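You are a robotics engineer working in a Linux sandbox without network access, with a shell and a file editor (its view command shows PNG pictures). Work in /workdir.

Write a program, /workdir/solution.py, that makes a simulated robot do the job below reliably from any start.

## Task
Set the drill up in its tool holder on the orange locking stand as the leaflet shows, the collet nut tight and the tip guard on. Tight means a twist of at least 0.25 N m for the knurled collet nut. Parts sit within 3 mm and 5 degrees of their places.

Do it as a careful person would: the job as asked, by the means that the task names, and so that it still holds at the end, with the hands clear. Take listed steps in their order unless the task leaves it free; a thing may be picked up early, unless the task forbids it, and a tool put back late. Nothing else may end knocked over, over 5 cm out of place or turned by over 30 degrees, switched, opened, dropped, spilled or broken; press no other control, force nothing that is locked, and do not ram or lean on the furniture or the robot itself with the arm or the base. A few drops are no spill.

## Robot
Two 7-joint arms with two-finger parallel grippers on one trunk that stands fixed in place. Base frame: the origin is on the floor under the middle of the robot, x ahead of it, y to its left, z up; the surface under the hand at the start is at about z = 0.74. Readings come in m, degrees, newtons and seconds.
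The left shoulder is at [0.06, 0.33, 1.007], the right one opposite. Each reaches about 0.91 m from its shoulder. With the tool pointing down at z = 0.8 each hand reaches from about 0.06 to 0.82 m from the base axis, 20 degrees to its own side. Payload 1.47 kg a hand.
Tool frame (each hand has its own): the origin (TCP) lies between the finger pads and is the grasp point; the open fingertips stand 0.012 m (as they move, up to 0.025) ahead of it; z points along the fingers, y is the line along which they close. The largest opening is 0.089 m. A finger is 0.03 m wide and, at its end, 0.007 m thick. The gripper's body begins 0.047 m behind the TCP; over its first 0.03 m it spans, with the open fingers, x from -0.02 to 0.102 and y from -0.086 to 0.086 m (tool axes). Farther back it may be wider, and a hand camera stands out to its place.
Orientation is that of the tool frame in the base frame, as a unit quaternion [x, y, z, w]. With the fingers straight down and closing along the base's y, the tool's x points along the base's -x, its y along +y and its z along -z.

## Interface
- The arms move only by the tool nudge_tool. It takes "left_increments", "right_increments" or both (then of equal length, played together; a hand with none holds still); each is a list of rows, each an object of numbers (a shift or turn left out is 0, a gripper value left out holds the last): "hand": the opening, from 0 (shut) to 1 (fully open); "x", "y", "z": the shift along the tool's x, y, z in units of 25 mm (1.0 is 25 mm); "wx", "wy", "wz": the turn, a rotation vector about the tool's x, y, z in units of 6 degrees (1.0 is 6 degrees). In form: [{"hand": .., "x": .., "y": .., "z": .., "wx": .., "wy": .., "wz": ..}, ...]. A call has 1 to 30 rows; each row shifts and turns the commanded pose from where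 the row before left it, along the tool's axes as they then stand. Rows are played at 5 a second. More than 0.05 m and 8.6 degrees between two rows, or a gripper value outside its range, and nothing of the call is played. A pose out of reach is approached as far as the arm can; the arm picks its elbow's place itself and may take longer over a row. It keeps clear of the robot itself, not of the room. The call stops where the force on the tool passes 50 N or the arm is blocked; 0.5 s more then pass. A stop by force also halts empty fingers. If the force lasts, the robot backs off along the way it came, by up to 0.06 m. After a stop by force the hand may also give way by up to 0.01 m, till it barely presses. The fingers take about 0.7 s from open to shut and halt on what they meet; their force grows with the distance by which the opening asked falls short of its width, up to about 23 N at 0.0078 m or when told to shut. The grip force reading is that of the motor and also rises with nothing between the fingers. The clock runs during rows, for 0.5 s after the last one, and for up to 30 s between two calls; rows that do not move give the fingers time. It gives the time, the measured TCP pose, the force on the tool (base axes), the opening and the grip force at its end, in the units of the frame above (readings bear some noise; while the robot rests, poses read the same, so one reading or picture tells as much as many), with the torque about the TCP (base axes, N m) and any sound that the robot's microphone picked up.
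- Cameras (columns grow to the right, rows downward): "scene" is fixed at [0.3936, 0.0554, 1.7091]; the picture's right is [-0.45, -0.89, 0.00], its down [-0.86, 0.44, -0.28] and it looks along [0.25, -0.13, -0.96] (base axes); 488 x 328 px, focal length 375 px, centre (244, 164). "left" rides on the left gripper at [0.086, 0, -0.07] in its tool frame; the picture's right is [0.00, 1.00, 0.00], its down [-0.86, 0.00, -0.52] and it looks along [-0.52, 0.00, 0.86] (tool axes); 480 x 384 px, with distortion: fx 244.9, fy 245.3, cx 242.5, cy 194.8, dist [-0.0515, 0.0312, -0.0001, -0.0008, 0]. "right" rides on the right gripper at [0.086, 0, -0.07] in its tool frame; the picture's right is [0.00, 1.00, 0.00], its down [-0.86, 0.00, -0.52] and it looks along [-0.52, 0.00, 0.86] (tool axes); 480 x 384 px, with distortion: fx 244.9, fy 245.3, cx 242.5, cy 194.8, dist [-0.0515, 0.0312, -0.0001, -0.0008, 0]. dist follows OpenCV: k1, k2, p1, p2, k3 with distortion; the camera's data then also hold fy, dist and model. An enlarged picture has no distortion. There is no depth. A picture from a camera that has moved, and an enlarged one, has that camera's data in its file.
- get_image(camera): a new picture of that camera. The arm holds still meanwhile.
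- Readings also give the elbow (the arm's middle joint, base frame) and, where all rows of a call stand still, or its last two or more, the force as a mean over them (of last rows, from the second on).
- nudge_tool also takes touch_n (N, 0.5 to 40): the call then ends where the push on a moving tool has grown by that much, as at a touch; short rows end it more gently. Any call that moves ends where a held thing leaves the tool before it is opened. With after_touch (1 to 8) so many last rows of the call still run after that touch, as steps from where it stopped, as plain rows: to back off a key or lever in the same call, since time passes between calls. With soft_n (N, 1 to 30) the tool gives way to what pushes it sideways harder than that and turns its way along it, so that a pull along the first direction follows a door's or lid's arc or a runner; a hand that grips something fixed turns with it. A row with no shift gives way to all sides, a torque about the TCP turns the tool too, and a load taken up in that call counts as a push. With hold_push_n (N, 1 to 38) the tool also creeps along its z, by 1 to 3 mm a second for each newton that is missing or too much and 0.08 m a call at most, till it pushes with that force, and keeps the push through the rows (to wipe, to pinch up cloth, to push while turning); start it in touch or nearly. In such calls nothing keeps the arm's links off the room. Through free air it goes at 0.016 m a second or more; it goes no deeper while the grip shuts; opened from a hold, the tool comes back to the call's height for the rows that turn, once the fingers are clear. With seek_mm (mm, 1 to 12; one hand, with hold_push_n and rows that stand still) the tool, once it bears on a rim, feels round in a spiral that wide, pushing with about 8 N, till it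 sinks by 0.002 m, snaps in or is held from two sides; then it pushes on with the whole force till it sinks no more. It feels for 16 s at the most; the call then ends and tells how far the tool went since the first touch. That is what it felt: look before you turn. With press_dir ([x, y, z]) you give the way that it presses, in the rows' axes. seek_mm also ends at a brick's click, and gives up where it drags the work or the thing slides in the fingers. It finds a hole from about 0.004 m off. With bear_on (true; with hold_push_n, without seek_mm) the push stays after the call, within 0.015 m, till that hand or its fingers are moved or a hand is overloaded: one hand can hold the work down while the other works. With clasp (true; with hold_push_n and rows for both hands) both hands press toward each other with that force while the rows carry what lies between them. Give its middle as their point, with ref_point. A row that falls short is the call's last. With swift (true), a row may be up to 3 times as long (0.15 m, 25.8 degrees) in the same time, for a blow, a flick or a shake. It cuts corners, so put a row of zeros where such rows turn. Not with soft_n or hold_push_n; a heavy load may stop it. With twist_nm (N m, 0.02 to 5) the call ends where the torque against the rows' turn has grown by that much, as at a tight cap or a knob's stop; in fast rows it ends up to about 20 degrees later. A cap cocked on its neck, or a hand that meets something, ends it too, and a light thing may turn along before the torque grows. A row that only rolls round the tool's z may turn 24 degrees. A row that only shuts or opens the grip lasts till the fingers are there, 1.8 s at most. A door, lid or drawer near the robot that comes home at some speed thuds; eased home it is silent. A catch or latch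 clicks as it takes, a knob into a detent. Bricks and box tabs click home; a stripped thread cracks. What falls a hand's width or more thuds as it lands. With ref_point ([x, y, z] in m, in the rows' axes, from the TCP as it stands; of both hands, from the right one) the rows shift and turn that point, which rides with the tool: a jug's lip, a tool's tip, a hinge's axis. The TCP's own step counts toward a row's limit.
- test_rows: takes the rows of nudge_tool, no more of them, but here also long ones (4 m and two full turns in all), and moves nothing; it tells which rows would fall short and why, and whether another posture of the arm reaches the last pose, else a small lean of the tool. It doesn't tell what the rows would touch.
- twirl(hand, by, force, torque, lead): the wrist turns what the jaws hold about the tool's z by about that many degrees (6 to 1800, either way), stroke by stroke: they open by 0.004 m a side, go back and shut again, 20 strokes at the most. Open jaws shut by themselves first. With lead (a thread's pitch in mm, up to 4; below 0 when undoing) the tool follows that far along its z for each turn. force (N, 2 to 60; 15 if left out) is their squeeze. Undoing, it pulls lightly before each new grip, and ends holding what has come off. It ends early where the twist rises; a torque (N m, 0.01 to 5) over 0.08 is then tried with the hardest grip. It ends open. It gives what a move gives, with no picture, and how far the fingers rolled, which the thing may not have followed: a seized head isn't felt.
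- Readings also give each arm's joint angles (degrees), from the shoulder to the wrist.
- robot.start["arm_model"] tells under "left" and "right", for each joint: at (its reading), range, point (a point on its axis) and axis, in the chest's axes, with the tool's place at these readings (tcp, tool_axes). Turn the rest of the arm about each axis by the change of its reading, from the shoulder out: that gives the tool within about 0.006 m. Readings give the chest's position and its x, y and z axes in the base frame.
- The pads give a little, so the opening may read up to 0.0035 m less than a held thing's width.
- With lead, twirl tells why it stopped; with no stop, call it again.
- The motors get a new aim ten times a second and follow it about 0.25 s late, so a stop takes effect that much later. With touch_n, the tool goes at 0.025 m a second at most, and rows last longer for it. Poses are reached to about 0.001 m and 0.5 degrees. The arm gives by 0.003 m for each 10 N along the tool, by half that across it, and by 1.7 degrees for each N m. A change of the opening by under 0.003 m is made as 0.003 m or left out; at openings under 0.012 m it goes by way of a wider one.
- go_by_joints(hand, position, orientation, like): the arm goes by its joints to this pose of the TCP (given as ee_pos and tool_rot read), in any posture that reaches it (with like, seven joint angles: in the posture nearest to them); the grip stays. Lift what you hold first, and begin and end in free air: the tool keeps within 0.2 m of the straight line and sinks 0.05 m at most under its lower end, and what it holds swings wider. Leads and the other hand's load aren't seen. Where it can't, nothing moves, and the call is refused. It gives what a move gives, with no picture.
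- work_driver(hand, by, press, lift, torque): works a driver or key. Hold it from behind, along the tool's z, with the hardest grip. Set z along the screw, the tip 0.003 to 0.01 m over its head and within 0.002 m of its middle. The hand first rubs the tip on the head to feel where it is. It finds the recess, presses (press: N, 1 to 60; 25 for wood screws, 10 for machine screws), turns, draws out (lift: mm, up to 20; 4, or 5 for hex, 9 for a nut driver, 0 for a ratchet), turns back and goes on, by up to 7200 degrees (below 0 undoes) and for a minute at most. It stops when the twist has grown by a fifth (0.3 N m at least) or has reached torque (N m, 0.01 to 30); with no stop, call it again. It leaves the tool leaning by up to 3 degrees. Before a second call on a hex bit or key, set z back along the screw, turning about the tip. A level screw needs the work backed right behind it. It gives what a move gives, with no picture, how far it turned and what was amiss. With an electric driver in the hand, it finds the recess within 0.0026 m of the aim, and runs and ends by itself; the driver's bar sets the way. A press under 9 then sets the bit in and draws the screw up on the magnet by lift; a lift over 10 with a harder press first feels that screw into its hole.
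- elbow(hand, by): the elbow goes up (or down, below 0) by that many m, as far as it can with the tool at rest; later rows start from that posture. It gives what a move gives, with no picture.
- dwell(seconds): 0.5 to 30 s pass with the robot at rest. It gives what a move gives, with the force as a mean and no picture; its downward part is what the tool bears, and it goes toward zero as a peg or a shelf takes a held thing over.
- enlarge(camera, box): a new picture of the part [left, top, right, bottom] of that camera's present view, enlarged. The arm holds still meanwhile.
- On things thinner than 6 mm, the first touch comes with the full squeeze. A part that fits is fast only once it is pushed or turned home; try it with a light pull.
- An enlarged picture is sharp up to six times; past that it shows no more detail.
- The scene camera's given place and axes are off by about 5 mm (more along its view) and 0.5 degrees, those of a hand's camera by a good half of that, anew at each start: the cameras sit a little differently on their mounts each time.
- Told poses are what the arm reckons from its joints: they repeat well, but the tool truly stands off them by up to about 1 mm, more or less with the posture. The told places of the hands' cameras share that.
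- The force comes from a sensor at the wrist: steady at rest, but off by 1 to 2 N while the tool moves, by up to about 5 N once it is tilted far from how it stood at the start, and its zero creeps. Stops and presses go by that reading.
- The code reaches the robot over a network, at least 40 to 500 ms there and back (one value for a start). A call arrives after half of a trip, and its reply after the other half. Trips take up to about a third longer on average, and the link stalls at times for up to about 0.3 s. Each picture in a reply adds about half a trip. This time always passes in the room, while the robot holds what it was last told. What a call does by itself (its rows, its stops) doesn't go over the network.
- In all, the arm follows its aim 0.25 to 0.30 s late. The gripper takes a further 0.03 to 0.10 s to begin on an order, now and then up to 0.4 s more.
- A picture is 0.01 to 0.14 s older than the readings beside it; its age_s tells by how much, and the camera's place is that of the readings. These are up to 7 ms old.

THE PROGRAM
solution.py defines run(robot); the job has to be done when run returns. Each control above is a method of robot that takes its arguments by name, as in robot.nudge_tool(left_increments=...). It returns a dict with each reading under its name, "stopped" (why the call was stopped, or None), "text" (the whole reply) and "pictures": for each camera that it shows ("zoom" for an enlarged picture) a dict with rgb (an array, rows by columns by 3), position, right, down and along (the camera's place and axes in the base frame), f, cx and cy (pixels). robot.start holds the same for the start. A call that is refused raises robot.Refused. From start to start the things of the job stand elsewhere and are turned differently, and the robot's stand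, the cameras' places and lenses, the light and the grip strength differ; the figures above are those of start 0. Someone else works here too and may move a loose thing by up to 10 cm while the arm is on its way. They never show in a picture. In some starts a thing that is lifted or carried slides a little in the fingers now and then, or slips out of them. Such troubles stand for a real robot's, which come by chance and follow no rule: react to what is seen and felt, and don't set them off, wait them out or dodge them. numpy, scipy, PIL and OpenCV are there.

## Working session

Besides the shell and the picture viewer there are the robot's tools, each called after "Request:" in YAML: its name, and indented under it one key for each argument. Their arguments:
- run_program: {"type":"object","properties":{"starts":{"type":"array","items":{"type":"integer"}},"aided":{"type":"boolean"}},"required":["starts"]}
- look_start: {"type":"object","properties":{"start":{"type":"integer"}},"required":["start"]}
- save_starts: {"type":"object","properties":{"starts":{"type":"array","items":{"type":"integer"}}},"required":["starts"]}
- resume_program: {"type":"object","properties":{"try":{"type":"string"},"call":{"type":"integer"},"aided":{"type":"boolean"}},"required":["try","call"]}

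Start 0 reads:
clock: 0.0
left_ee_pos: [0.3757, 0.11, 1.1192]
left_tool_rot: [0.0, 1.0, 0.0, 0.0]
left_contact_force: [0.0, 0.0, 0.0]
left_wrist_torque: [0.0, 0.0, 0.0]
left_grip_width: 0.0888
left_grip_force: 0.0
left_joint angles: [51.2, -17.8, -13.3, 109.5, -4.0, 87.9, -141.3]
left_elbow: [0.044, 0.3688, 1.302]
right_ee_pos: [0.4073, -0.2202, 1.0949]
right_tool_rot: [0.001, 1.0, 0.0, 0.0]
right_contact_force: [0.0, 0.0, 0.0]
right_wrist_torque: [0.0, 0.0, 0.0]
right_grip_width: 0.0888
right_grip_force: 0.0
right_joint angles: [78.8, -34.4, -43.7, 116.3, -23.0, 90.1, -139.4]
right_elbow: [0.069, -0.4692, 1.2698]
chest position: [-0.0001, 0.0001, 1.0069]
chest axes: [[1.0, -0.0004, 0.0], [0.0004, 1.0, 0.0], [0.0, 0.0, 1.0]]
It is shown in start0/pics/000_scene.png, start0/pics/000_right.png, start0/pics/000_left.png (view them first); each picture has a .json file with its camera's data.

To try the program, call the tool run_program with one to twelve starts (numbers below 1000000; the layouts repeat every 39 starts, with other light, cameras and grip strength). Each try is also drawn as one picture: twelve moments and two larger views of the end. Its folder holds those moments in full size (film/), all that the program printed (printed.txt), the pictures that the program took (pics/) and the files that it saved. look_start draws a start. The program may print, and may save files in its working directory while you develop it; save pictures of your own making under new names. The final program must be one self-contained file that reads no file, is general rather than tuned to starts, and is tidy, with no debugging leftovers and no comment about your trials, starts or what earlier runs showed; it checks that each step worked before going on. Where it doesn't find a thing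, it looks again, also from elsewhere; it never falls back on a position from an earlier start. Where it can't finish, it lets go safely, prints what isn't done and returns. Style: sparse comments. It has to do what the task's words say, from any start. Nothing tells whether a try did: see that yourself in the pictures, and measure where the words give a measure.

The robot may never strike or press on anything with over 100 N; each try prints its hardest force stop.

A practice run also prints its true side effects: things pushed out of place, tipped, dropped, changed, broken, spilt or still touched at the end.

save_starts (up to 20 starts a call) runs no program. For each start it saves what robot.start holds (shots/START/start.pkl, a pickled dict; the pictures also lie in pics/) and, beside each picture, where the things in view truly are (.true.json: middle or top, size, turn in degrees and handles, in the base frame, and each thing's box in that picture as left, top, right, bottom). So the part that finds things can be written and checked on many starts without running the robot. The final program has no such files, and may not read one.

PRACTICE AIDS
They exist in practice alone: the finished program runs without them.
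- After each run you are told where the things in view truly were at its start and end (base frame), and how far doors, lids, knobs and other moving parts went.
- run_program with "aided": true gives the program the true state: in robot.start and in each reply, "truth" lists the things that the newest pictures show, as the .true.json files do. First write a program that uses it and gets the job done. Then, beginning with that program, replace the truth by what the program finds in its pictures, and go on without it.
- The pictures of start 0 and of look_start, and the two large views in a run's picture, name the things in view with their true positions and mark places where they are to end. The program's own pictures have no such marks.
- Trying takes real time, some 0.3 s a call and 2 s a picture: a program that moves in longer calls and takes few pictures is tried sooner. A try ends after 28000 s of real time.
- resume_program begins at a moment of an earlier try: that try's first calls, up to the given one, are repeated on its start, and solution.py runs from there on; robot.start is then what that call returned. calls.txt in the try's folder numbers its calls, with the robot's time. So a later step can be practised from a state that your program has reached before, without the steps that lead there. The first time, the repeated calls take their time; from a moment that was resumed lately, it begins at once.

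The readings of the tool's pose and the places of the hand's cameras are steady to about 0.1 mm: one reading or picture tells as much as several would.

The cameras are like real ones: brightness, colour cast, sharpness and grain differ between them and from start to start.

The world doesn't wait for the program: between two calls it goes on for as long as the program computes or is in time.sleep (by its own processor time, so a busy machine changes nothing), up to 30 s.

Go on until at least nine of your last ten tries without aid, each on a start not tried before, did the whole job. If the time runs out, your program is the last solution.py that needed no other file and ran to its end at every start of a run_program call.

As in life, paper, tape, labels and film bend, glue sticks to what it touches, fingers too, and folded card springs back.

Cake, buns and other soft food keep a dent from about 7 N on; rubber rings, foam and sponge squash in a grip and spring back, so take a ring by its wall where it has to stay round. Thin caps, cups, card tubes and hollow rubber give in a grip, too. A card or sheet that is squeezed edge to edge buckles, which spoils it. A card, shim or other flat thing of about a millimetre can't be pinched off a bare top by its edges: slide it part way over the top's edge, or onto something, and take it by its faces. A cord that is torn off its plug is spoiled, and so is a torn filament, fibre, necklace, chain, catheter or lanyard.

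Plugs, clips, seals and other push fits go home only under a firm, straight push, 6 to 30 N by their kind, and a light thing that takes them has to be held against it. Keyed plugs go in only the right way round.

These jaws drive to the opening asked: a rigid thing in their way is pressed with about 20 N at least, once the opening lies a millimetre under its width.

```bash
cd /workdir; ls -laR . | head -50; cat start0/pics/*.json; nproc; free -g; python3 -c "import cv2, scipy, numpy; print(cv2.__version__, scipy.__version__, numpy.__version__)"
```

```text
.:
total 16
drwxr-xr-x  4 agent agent 4096 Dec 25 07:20 .
drwxr-xr-x 22 root  root  4096 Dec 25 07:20 ..
drwxr-xr-x  2 agent agent 4096 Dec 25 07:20 pics
drwxr-xr-x  3 agent agent 4096 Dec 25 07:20 start0

./pics:
total 8
drwxr-xr-x 2 agent agent 4096 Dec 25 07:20 .
drwxr-xr-x 4 agent agent 4096 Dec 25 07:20 ..

./start0:
total 12
drwxr-xr-x 3 agent agent 4096 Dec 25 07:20 .
drwxr-xr-x 4 agent agent 4096 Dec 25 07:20 ..
drwxr-xr-x 2 agent agent 4096 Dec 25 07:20 pics

./start0/pics:
total 664
drwxr-xr-x 2 agent agent   4096 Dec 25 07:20 .
drwxr-xr-x 3 agent agent   4096 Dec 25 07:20 ..
-rw-r--r-- 1 agent agent    273 Jan  1  1970 000_left.json
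-rw-r--r-- 1 agent agent 193429 Jan  1  1970 000_left.png
-rw-r--r-- 1 agent agent    275 Jan  1  1970 000_right.json
-rw-r--r-- 1 agent agent 209986 Jan  1  1970 000_right.png
-rw-r--r-- 1 agent agent    198 Jan  1  1970 000_scene.json
-rw-r--r-- 1 agent agent 249100 Jan  1  1970 000_scene.png
{"position": [0.29, 0.1102, 1.1892], "right": [-0.0001, 1.0, 0.0011], "down": [0.8565, -0.0005, 0.5162], "along": [0.5162, 0.001, -0.8565], "f": 244.9, "cx": 242.5, "cy": 194.8, "fy": 245.3, "dist": [-0.0515, 0.0312, -0.0001, -0.0008, 0], "model": "radial", "age_s": 0.131}{"position": [0.3204, -0.2205, 1.1647], "right": [0.0002, 1.0, 0.0003], "down": [0.8564, -0.0002, 0.5162], "along": [0.5162, 0.0001, -0.8564], "f": 244.9, "cx": 242.5, "cy": 194.8, "fy": 245.3, "dist": [-0.0515, 0.0312, -0.0001, -0.0008, 0], "model": "radial", "age_s": 0.12}{"position": [0.3936, 0.0554, 1.7091], "right": [-0.4538, -0.8911, 0.0], "down": [-0.8564, 0.4361, -0.2765], "along": [0.2463, -0.1255, -0.961], "f": 374.9, "cx": 244.0, "cy": 164.0, "age_s": 0.129}2
               total        used        free      shared  buff/cache   available
Mem:               3           0           3           0           0           3
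Swap:              0           0           0
4.12.0 1.16.1 2.3.5
```

View /workdir/start0/pics/000_scene.png

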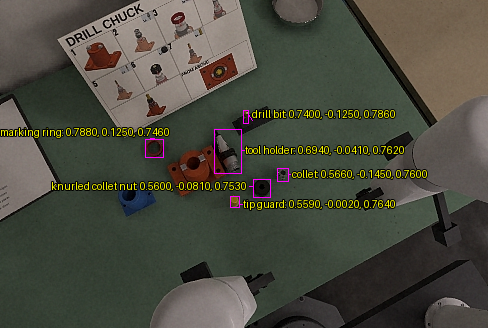

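View /workdir/start0/pics/000_right.png

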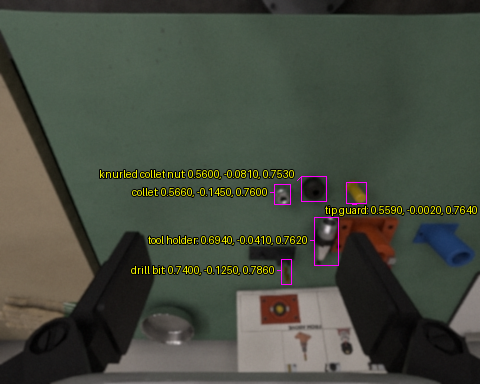

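View /workdir/start0/pics/000_left.png

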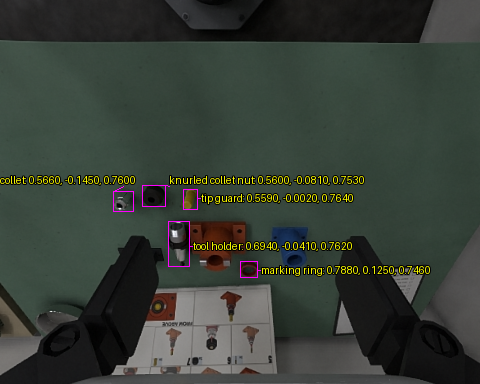

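```bash
cd /workdir; cat > solution.py <<'EOF'
import numpy as np
from PIL import Image
def run(robot):
    print(robot.start.keys())
    for k,v in robot.start.items():
        if k not in ('pictures',):
            print(k, v)
    for i,box in enumerate([[55,0,255,135],[60,0,160,70],[140,0,240,70],[90,60,190,130],[160,35,260,105],[110,110,300,230],[160,120,250,200],[220,150,300,220],[220,90,290,140]]):
        r = robot.enlarge(camera="scene", box=box)
        p = r['pictures']['zoom']
        print(p['rgb'].shape, {k:v for k,v in p.items() if k!='rgb'})
    print(r['text'])
EOF
```

```text
(no output)
```

Request:
run_program:
  starts: [0]
  aided: true

```text
start 0: the program ran to its end; ended at 1 s after 9 calls; force stops 0; side effects: none; picture: runs/001_start0/film.png
truly, at the start (base frame, m): tool holder middle [0.694, -0.041, 0.762], turned 179.0 degrees; marking ring middle [0.788, 0.125, 0.746], turned -124.0 degrees; collet middle [0.566, -0.145, 0.76], turned 95.0 degrees; drill bit middle [0.74, -0.125, 0.786], turned 180.0 degrees; tip guard middle [0.559, -0.002, 0.764], turned -60.0 degrees; knurled collet nut middle [0.56, -0.081, 0.753], turned -148.0 degrees
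truly, at the end (base frame, m): tool holder middle [0.694, -0.041, 0.762], turned 179.0 degrees; marking ring middle [0.788, 0.125, 0.746], turned -124.0 degrees; collet middle [0.566, -0.145, 0.76], turned 95.0 degrees; drill bit middle [0.74, -0.125, 0.786], turned 180.0 degrees; tip guard middle [0.559, -0.002, 0.764], turned -60.0 degrees; knurled collet nut middle [0.56, -0.081, 0.753], turned -148.0 degrees
0.0004], [0.0001, -0.0004, -1.0]], 'slides': [False, False, False, False, False, False, False], 'tcp': [0.4073, -0.22, 0.088], 'tool_axes': [[-1.0, 0.0005, -0.0001], [0.0005, 1.0, -0.0004], [0.0001, -0.0004, -1.0]]}}
(328, 488, 3) {'position': array([0.3936, 0.0554, 1.7091]), 'right': array([-0.4538, -0.8911,  0.    ]), 'down': array([-0.8564,  0.4361, -0.2765]), 'along': array([ 0.2463, -0.1255, -0.961 ]), 'f': 910.8, 'cx': 460.2, 'cy': 398.5, 'age_s': 0.109}
(328, 488, 3) {'position': array([0.3936, 0.0554, 1.7091]), 'right': array([-0.4538, -0.8911,  0.    ]), 'down': array([-0.8564,  0.4361, -0.2765]), 'along': array([ 0.2463, -0.1255, -0.961 ]), 'f': 1756.6, 'cx': 871.9, 'cy': 768.5, 'age_s': 0.129}
(328, 488, 3) {'position': array([0.3936, 0.0554, 1.7091]), 'right': array([-0.4538, -0.8911,  0.    ]), 'down': array([-0.8564,  0.4361, -0.2765]), 'along': array([ 0.2463, -0.1255, -0.961 ]), 'f': 1756.6, 'cx': 497.0, 'cy': 768.5, 'age_s': 0.116}
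(328, 488, 3) {'position': array([0.3936, 0.0554, 1.7091]), 'right': array([-0.4538, -0.8911,  0.    ]), 'down': array([-0.8564,  0.4361, -0.2765]), 'along': array([ 0.2463, -0.1255, -0.961 ]), 'f': 1756.6, 'cx': 731.3, 'cy': 487.3, 'age_s': 0.126}
(328, 488, 3) {'position': array([0.3936, 0.0554, 1.7091]), 'right': array([-0.4538, -0.8911,  0.    ]), 'down': array([-0.8564,  0.4361, -0.2765]), 'along': array([ 0.2463, -0.1255, -0.961 ]), 'f': 1756.6, 'cx': 403.3, 'cy': 604.5, 'age_s': 0.113}
(328, 488, 3) {'position': array([0.3936, 0.0554, 1.7091]), 'right': array([-0.4538, -0.8911,  0.    ]), 'down': array([-0.8564,  0.4361, -0.2765]), 'along': array([ 0.2463, -0.1255, -0.961 ]), 'f': 962.9, 'cx': 344.2, 'cy': 148.6, 'age_s': 0.133}
(328, 488, 3) {'position': array([0.3936, 0.0554, 1.7091]), 'right': array([-0.4538, -0.8911,  0.    ]), 'down': array([-0.8564,  0.4361, -0.2765]), 'along': array([ 0.2463, -0.1255, -0.961 ]), 'f': 1537.0, 'cx': 403.9, 'cy': 180.4, 'age_s': 0.11}
(328, 488, 3) {'position': array([0.3936, 0.0554, 1.7091]), 'right': array([-0.4538, -0.8911,  0.    ]), 'down': array([-0.8564,  0.4361, -0.2765]), 'along': array([ 0.2463, -0.1255, -0.961 ]), 'f': 1756.6, 'cx': 169.0, 'cy': 65.6, 'age_s': 0.107}
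(328, 488, 3) {'position': array([0.3936, 0.0554, 1.7091]), 'right': array([-0.4538, -0.8911,  0.    ]), 'down': array([-0.8564,  0.4361, -0.2765]), 'along': array([ 0.2463, -0.1255, -0.961 ]), 'f': 2459.3, 'cx': 171.8, 'cy': 485.4, 'age_s': 0.117}
6.56 times; it has an f, cx and cy of its own
```

Request:
save_starts:
  starts: [0,1,2,3,4,5,6,7,8,9,10,11,12,13,14,15,16,17,18,19]

```text
shots/0: start.pkl, pics/000_scene.true.json, pics/000_right.true.json, pics/000_left.true.json
shots/1: start.pkl, pics/000_scene.true.json, pics/000_right.true.json, pics/000_left.true.json
shots/2: start.pkl, pics/000_scene.true.json, pics/000_right.true.json, pics/000_left.true.json
shots/3: start.pkl, pics/000_scene.true.json, pics/000_right.true.json, pics/000_left.true.json
shots/4: start.pkl, pics/000_scene.true.json, pics/000_right.true.json, pics/000_left.true.json
shots/5: start.pkl, pics/000_scene.true.json, pics/000_right.true.json, pics/000_left.true.json
shots/6: start.pkl, pics/000_scene.true.json, pics/000_right.true.json, pics/000_left.true.json
shots/7: start.pkl, pics/000_scene.true.json, pics/000_right.true.json, pics/000_left.true.json
shots/8: start.pkl, pics/000_scene.true.json, pics/000_right.true.json, pics/000_left.true.json
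shots/9: start.pkl, pics/000_scene.true.json, pics/000_right.true.json, pics/000_left.true.json
shots/10: start.pkl, pics/000_scene.true.json, pics/000_right.true.json, pics/000_left.true.json
shots/11: start.pkl, pics/000_scene.true.json, pics/000_right.true.json, pics/000_left.true.json
shots/12: start.pkl, pics/000_scene.true.json, pics/000_right.true.json, pics/000_left.true.json
shots/13: start.pkl, pics/000_scene.true.json, pics/000_right.true.json, pics/000_left.true.json
shots/14: start.pkl, pics/000_scene.true.json, pics/000_right.true.json, pics/000_left.true.json
shots/15: start.pkl, pics/000_scene.true.json, pics/000_right.true.json, pics/000_left.true.json
shots/16: start.pkl, pics/000_scene.true.json, pics/000_right.true.json, pics/000_left.true.json
shots/17: start.pkl, pics/000_scene.true.json, pics/000_right.true.json, pics/000_left.true.json
shots/18: start.pkl, pics/000_scene.true.json, pics/000_right.true.json, pics/000_left.true.json
shots/19: start.pkl, pics/000_scene.true.json, pics/000_right.true.json, pics/000_left.true.json
```

```bash
cd /workdir; ls -R runs/001_start0 | head -60; cat runs/001_start0/printed.txt | head -c 7000; cat shots/0/pics/000_scene.true.json
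```

```text
runs/001_start0:
calls.txt
film
film.png
pics
printed.txt
solution.py

runs/001_start0/film:
00_0s.png
01_0s.png
02_0s.png
03_0s.png
04_0s.png
05_0s.png
06_1s.png
07_1s.png
08_1s.png
09_1s.png
10_1s.png
11_1s.png

runs/001_start0/pics:
000_left.json
000_left.png
000_right.json
000_right.png
000_scene.json
000_scene.png
001_zoom.json
001_zoom.png
002_zoom.json
002_zoom.png
003_zoom.json
003_zoom.png
004_zoom.json
004_zoom.png
005_zoom.json
005_zoom.png
006_zoom.json
006_zoom.png
007_zoom.json
007_zoom.png
008_zoom.json
008_zoom.png
009_zoom.json
009_zoom.png
dict_keys(['stopped', 'text', 'clock', 'left_ee_pos', 'left_tool_rot', 'left_contact_force', 'left_wrist_torque', 'left_grip_width', 'left_grip_force', 'left_joint angles', 'left_elbow', 'right_ee_pos', 'right_tool_rot', 'right_contact_force', 'right_wrist_torque', 'right_grip_width', 'right_grip_force', 'right_joint angles', 'right_elbow', 'chest position', 'chest axes', 'truth', 'pictures', 'arm_model'])
stopped None
text clock: 0.0
left_ee_pos: [0.3757, 0.11, 1.1192]
left_tool_rot: [0.0, 1.0, 0.0, 0.0]
left_contact_force: [0.0, 0.0, 0.0]
left_wrist_torque: [0.0, 0.0, 0.0]
left_grip_width: 0.0888
left_grip_force: 0.0
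left_joint angles: [51.2, -17.8, -13.3, 109.5, -4.0, 87.9, -141.3]
left_elbow: [0.044, 0.3688, 1.302]
right_ee_pos: [0.4073, -0.2202, 1.0949]
right_tool_rot: [0.001, 1.0, 0.0, 0.0]
right_contact_force: [0.0, 0.0, 0.0]
right_wrist_torque: [0.0, 0.0, 0.0]
right_grip_width: 0.0888
right_grip_force: 0.0
right_joint angles: [78.8, -34.4, -43.7, 116.3, -23.0, 90.1, -139.4]
right_elbow: [0.069, -0.4692, 1.2698]
chest position: [-0.0001, 0.0001, 1.0069]
chest axes: [[1.0, -0.0004, 0.0], [0.0004, 1.0, 0.0], [0.0, 0.0, 1.0]]
clock 0.0
left_ee_pos [0.3757, 0.11, 1.1192]
left_tool_rot [0.0, 1.0, 0.0, 0.0]
left_contact_force [0.0, 0.0, 0.0]
left_wrist_torque [0.0, 0.0, 0.0]
left_grip_width 0.0888
left_grip_force 0.0
left_joint angles [51.2, -17.8, -13.3, 109.5, -4.0, 87.9, -141.3]
left_elbow [0.044, 0.3688, 1.302]
right_ee_pos [0.4073, -0.2202, 1.0949]
right_tool_rot [0.001, 1.0, 0.0, 0.0]
right_contact_force [0.0, 0.0, 0.0]
right_wrist_torque [0.0, 0.0, 0.0]
right_grip_width 0.0888
right_grip_force 0.0
right_joint angles [78.8, -34.4, -43.7, 116.3, -23.0, 90.1, -139.4]
right_elbow [0.069, -0.4692, 1.2698]
chest position [-0.0001, 0.0001, 1.0069]
chest axes [[1.0, -0.0004, 0.0], [0.0004, 1.0, 0.0], [0.0, 0.0, 1.0]]
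truth [{'name': 'tool holder', 'centre': [0.694, -0.041, 0.762], 'size': [0.043, 0.046, 0.125], 'yaw': 179.0, 'tilt': 90, 'foot_top_z': [0.74, 0.783]}, {'name': 'marking ring', 'centre': [0.788, 0.125, 0.746], 'size': [0.046, 0.046, 0.012], 'yaw': -124.0, 'tilt': 0, 'foot_top_z': [0.74, 0.752]}, {'name': 'collet', 'centre': [0.566, -0.145, 0.76], 'size': [0.026, 0.026, 0.04], 'yaw': 95.0, 'tilt': 0, 'foot_top_z': [0.74, 0.78]}, {'name': 'drill bit', 'centre': [0.74, -0.125, 0.786], 'size': [0.012, 0.012, 0.085], 'yaw': 180.0, 'tilt': 0, 'foot_top_z': [0.744, 0.829]}, {'name': 'tip guard', 'centre': [0.559, -0.002, 0.764], 'size': [0.023, 0.023, 0.048], 'yaw': -60.0, 'tilt': 0, 'foot_top_z': [0.74, 0.788]}, {'name': 'knurled collet nut', 'centre': [0.56, -0.081, 0.753], 'size': [0.043, 0.043, 0.026], 'yaw': -148.0, 'tilt': 0, 'foot_top_z': [0.74, 0.766]}]
arm_model {'left': {'at': [51.22, -17.76, -13.26, 109.46, -4.03, 87.88, -141.29], 'range': [[-175.0, 175.0], [-116.0, 118.0], [-175.0, 175.0], [-3.0, 181.0], [-175.0, 175.0], [-95.0, 178.0], [-175.0, 175.0]], 'point': [[0.06, 0.33, 0.0], [0.06, 0.33, 0.0], [0.004, 0.3997, 0.279], [0.0439, 0.3693, 0.2946], [0.3166, 0.1576, 0.3591], [0.3166, 0.1576, 0.3591], [0.3759, 0.1101, 0.2621]], 'axis': [[0.0, 0.0, -1.0], [0.7796, 0.6263, 0.0], [0.191, -0.2378, -0.9524], [0.622, 0.7799, -0.07], [-0.7797, 0.6251, 0.0374], [0.6255, 0.7802, 0.0003], [0.0001, -0.0004, 1.0]], 'slides': [False, False, False, False, False, False, False], 'tcp': [0.3758, 0.1102, 0.1123], 'tool_axes': [[-1.0, 0.0001, 0.0001], [0.0001, 1.0, 0.0004], [-0.0001, 0.0004, -1.0]]}, 'right': {'at': [78.79, -34.42, -43.7, 116.29, -23.01, 90.06, -139.45], 'range': [[-175.0, 175.0], [-116.0, 118.0], [-175.0, 175.0], [-3.0, 181.0], [-175.0, 175.0], [-95.0, 178.0], [-175.0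, 175.0]], 'point': [[0.06, -0.33, 0.0], [0.06, -0.33, 0.0], [0.0278, -0.4925, 0.2417], [0.0695, -0.4688, 0.2632], [0.3494, -0.2693, 0.3348], [0.3494, -0.2693, 0.3348], [0.4072, -0.22, 0.2378]], 'axis': [[0.0, 0.0, 1.0], [-0.9809, 0.1943, 0.0], [-0.1098, -0.5545, 0.8249], [-0.5984, 0.6996, 0.3905], [0.7602, 0.6497, 0.001], [-0.6497, 0.7602, -0.0004], [0.0001, -0.0004, -1.0]], 'slides': [False, False, False, False, False, False, False], 'tcp': [0.4073, -0.22, 0.088], 'tool_axes': [[-1.0, 0.0005, -0.0001], [0.0005, 1.0, -0.0004], [0.0001, -0.0004, -1.0]]}}
(328, 488, 3) {'position': array([0.3936, 0.0554, 1.7091]), 'right': array([-0.4538, -0.8911,  0.    ]), 'down': array([-0.8564,  0.4361, -0.2765]), 'along': array([ 0.2463, -0.1255, -0.961 ]), 'f': 910.8, 'cx': 460.2, 'cy': 398.5, 'age_s': 0.109}
(328, 488, 3) {'position': array([0.3936, 0.0554, 1.7091]), 'right': array([-0.4538, -0.8911,  0.    ]), 'down': array([-0.8564,  0.4361, -0.2765]), 'along': array([ 0.2463, -0.1255, -0.961 ]), 'f': 1756.6, 'cx': 871.9, 'cy': 768.5, 'age_s': 0.129}
(328, 488, 3) {'position': array([0.3936, 0.0554, 1.7091]), 'right': array([-0.4538, -0.8911,  0.    ]), 'down': array([-0.8564,  0.4361, -0.2765]), 'along': array([ 0.2463, -0.1255, -0.961 ]), 'f': 1756.6, 'cx': 497.0, 'cy': 768.5, 'age_s': 0.116}
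(328, 488, 3) {'position': array([0.3936, 0.0554, 1.7091]), 'right': array([-0.4538, -0.8911,  0.    ]), 'down': array([-0.8564,  0.4361, -0.2765]), 'along': array([ 0.2463, -0.1255, -0.961 ]), 'f': 1756.6, 'cx': 731.3, 'cy': 487.3, 'age_s': 0.126}
(328, 488, 3) {'position': array([0.3936, 0.0554, 1.7091]), 'right': array([-0.4538, -0.8911,  0.    ]), 'down': array([-0.8564,  0.4361, -0.2765]), 'along': array([ 0.2463, -0.1255, -0.961 ]), 'f': 1756.6, 'cx': 403.3, 'cy': 604.5, 'age_s': 0.113}
(328, 488, 3) {'position': array([0.3936, 0.0554, 1.7091]), 'right': array([-0.4538, -0.8911,  0.    ]), 'down': array([-0.8564,  0.4361, -0.2765]), 'along': array([ 0.2463, -0.1255, -0.961 ]), 'f': 962.9, 'cx': 344.2, 'cy': 148.6, 'age_s': 0.133}
(328, 488, 3) {'position': array([0.3936, 0.0554, 1.7091]), 'right': array([-0.4538, -0.8911,  0.    ]), 'down': array([-0.8564,  0.4361, -0.2765]), 'along': array([ 0.2463, -0.1255, -0.961 ]), 'f': 1537.0, 'cx': 403.9, 'cy': 180.4, 'age_s': 0.11}
(328, 488, 3) {'position': array([0.3936, 0.0554, 1.7091]), 'right': array([-0.4538, -0.8911,  0.    ]), 'down': array([-0.8564,  0.4361, -0.2765]), 'along': array([ 0.2463, -0.1255, -0.961 ]), 'f': 1756.6, 'cx': 169.0, 'cy': 65.6, 'age_s': 0.107}
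(328, 488, 3) {'position': array([0.3936, 0.0554, 1.7091]), 'right': array([-0.4538, -0.8911,  0.    ]), 'down': array([-0.8564,  0.4361, -0.2765]), 'along': array([ 0.2463, -0.1255, -0.961 ]), 'f': 2459.3, 'cx': 171.8, 'cy': 485.4, 'age_s': 0.117}
6.56 times; it has an f, cx and cy of its own
{"time_s": 0.0, "things": [{"name": "tool holder", "centre": [0.694, -0.041, 0.762], "size": [0.043, 0.046, 0.125], "yaw": 179.0, "tilt": 90, "foot_top_z": [0.74, 0.783], "box": [214, 129, 241, 173]}, {"name": "marking ring", "centre": [0.788, 0.125, 0.746], "size": [0.046, 0.046, 0.012], "yaw": -124.0, "tilt": 0, "foot_top_z": [0.74, 0.752], "box": [145, 139, 163, 157]}, {"name": "collet", "centre": [0.566, -0.145, 0.76], "size": [0.026, 0.026, 0.04], "yaw": 95.0, "tilt": 0, "foot_top_z": [0.74, 0.78], "box": [277, 168, 288, 181]}, {"name": "drill bit", "centre": [0.74, -0.125, 0.786], "size": [0.012, 0.012, 0.085], "yaw": 180.0, "tilt": 0, "foot_top_z": [0.744, 0.829], "box": [243, 110, 248, 123]}, {"name": "tip guard", "centre": [0.559, -0.002, 0.764], "size": [0.023, 0.023, 0.048], "yaw": -60.0, "tilt": 0, "foot_top_z": [0.74, 0.788], "box": [230, 196, 239, 207]}, {"name": "knurled collet nut", "centre": [0.56, -0.081, 0.753], "size": [0.043, 0.043, 0.026], "yaw": -148.0, "tilt": 0, "foot_top_z": [0.74, 0.766], "box": [253, 179, 270, 197]}]}
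```

View /workdir/runs/001_start0/film.png

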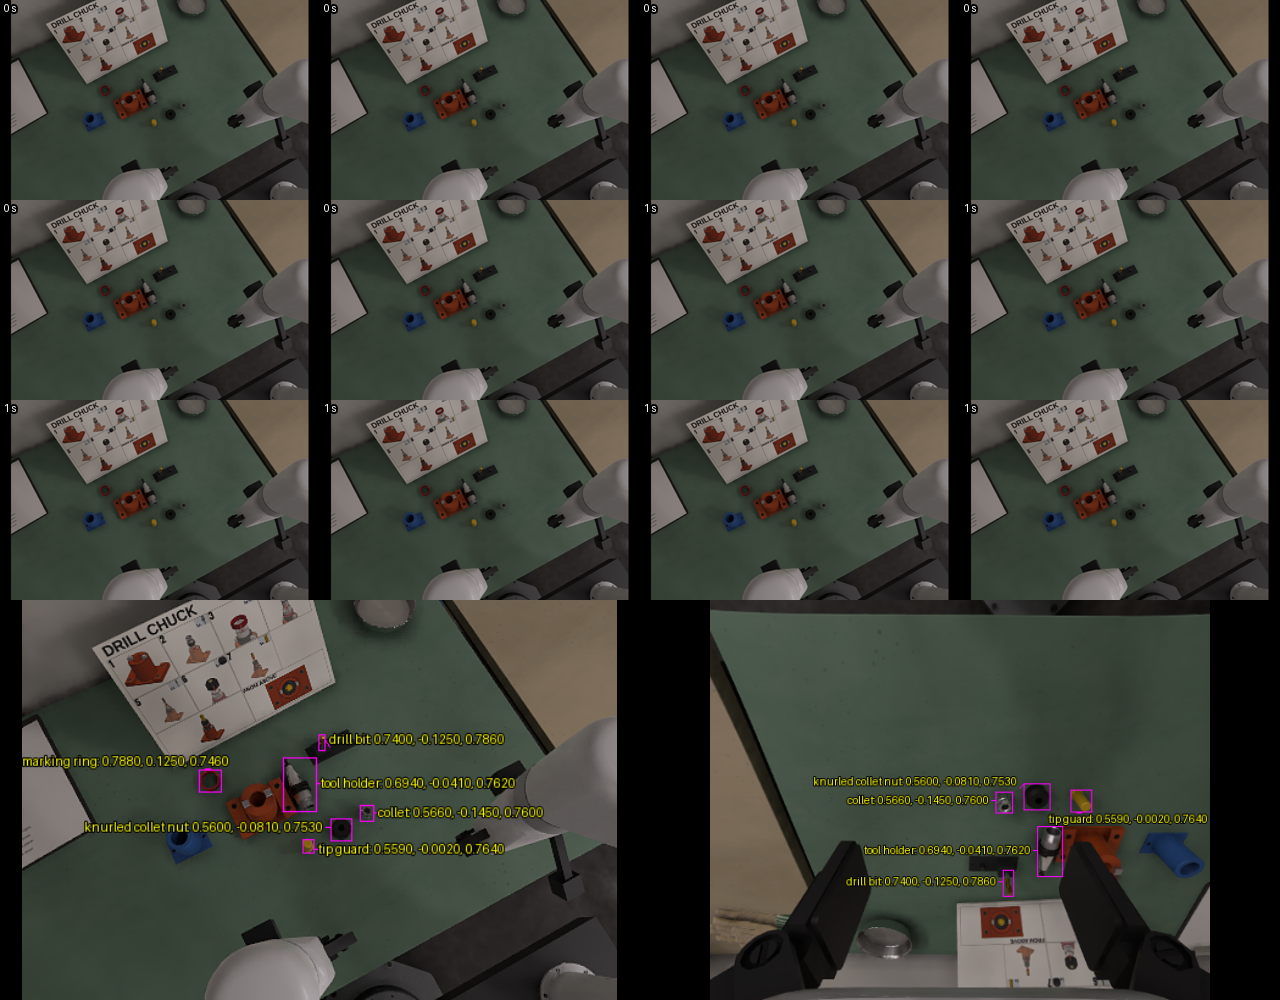

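```bash
cd /workdir; cat > mont.py <<'EOF'
import sys, cv2, numpy as np
def mont(files, out, cols=2, scale=1.0, gain=1.0):
    ims=[cv2.imread(f) if isinstance(f,str) else f for f in files]
    ims=[cv2.resize(i,None,fx=scale,fy=scale,interpolation=cv2.INTER_CUBIC) for i in ims]
    h=max(i.shape[0] for i in ims); w=max(i.shape[1] for i in ims)
    rows=(len(ims)+cols-1)//cols
    M=np.zeros((rows*h,cols*w,3),np.uint8)
    for k,i in enumerate(ims):
        i=np.clip(255*(i/255.)**(1/gain),0,255).astype(np.uint8)
        M[k//cols*h:k//cols*h+i.shape[0],k%cols*w:k%cols*w+i.shape[1]]=i
    cv2.imwrite(out,M)
if __name__=='__main__':
    mont(sys.argv[5:],sys.argv[1],int(sys.argv[2]),float(sys.argv[3]),float(sys.argv[4]))
EOF
mkdir -p v; P=runs/001_start0/pics; python3 mont.py v/a.png 2 1.7 1.4 $P/00{2,3,4,5}_zoom.png; python3 mont.py v/b.png 2 1.7 1.4 $P/00{6,7,8,9}_zoom.png
```

```text
(no output)
```

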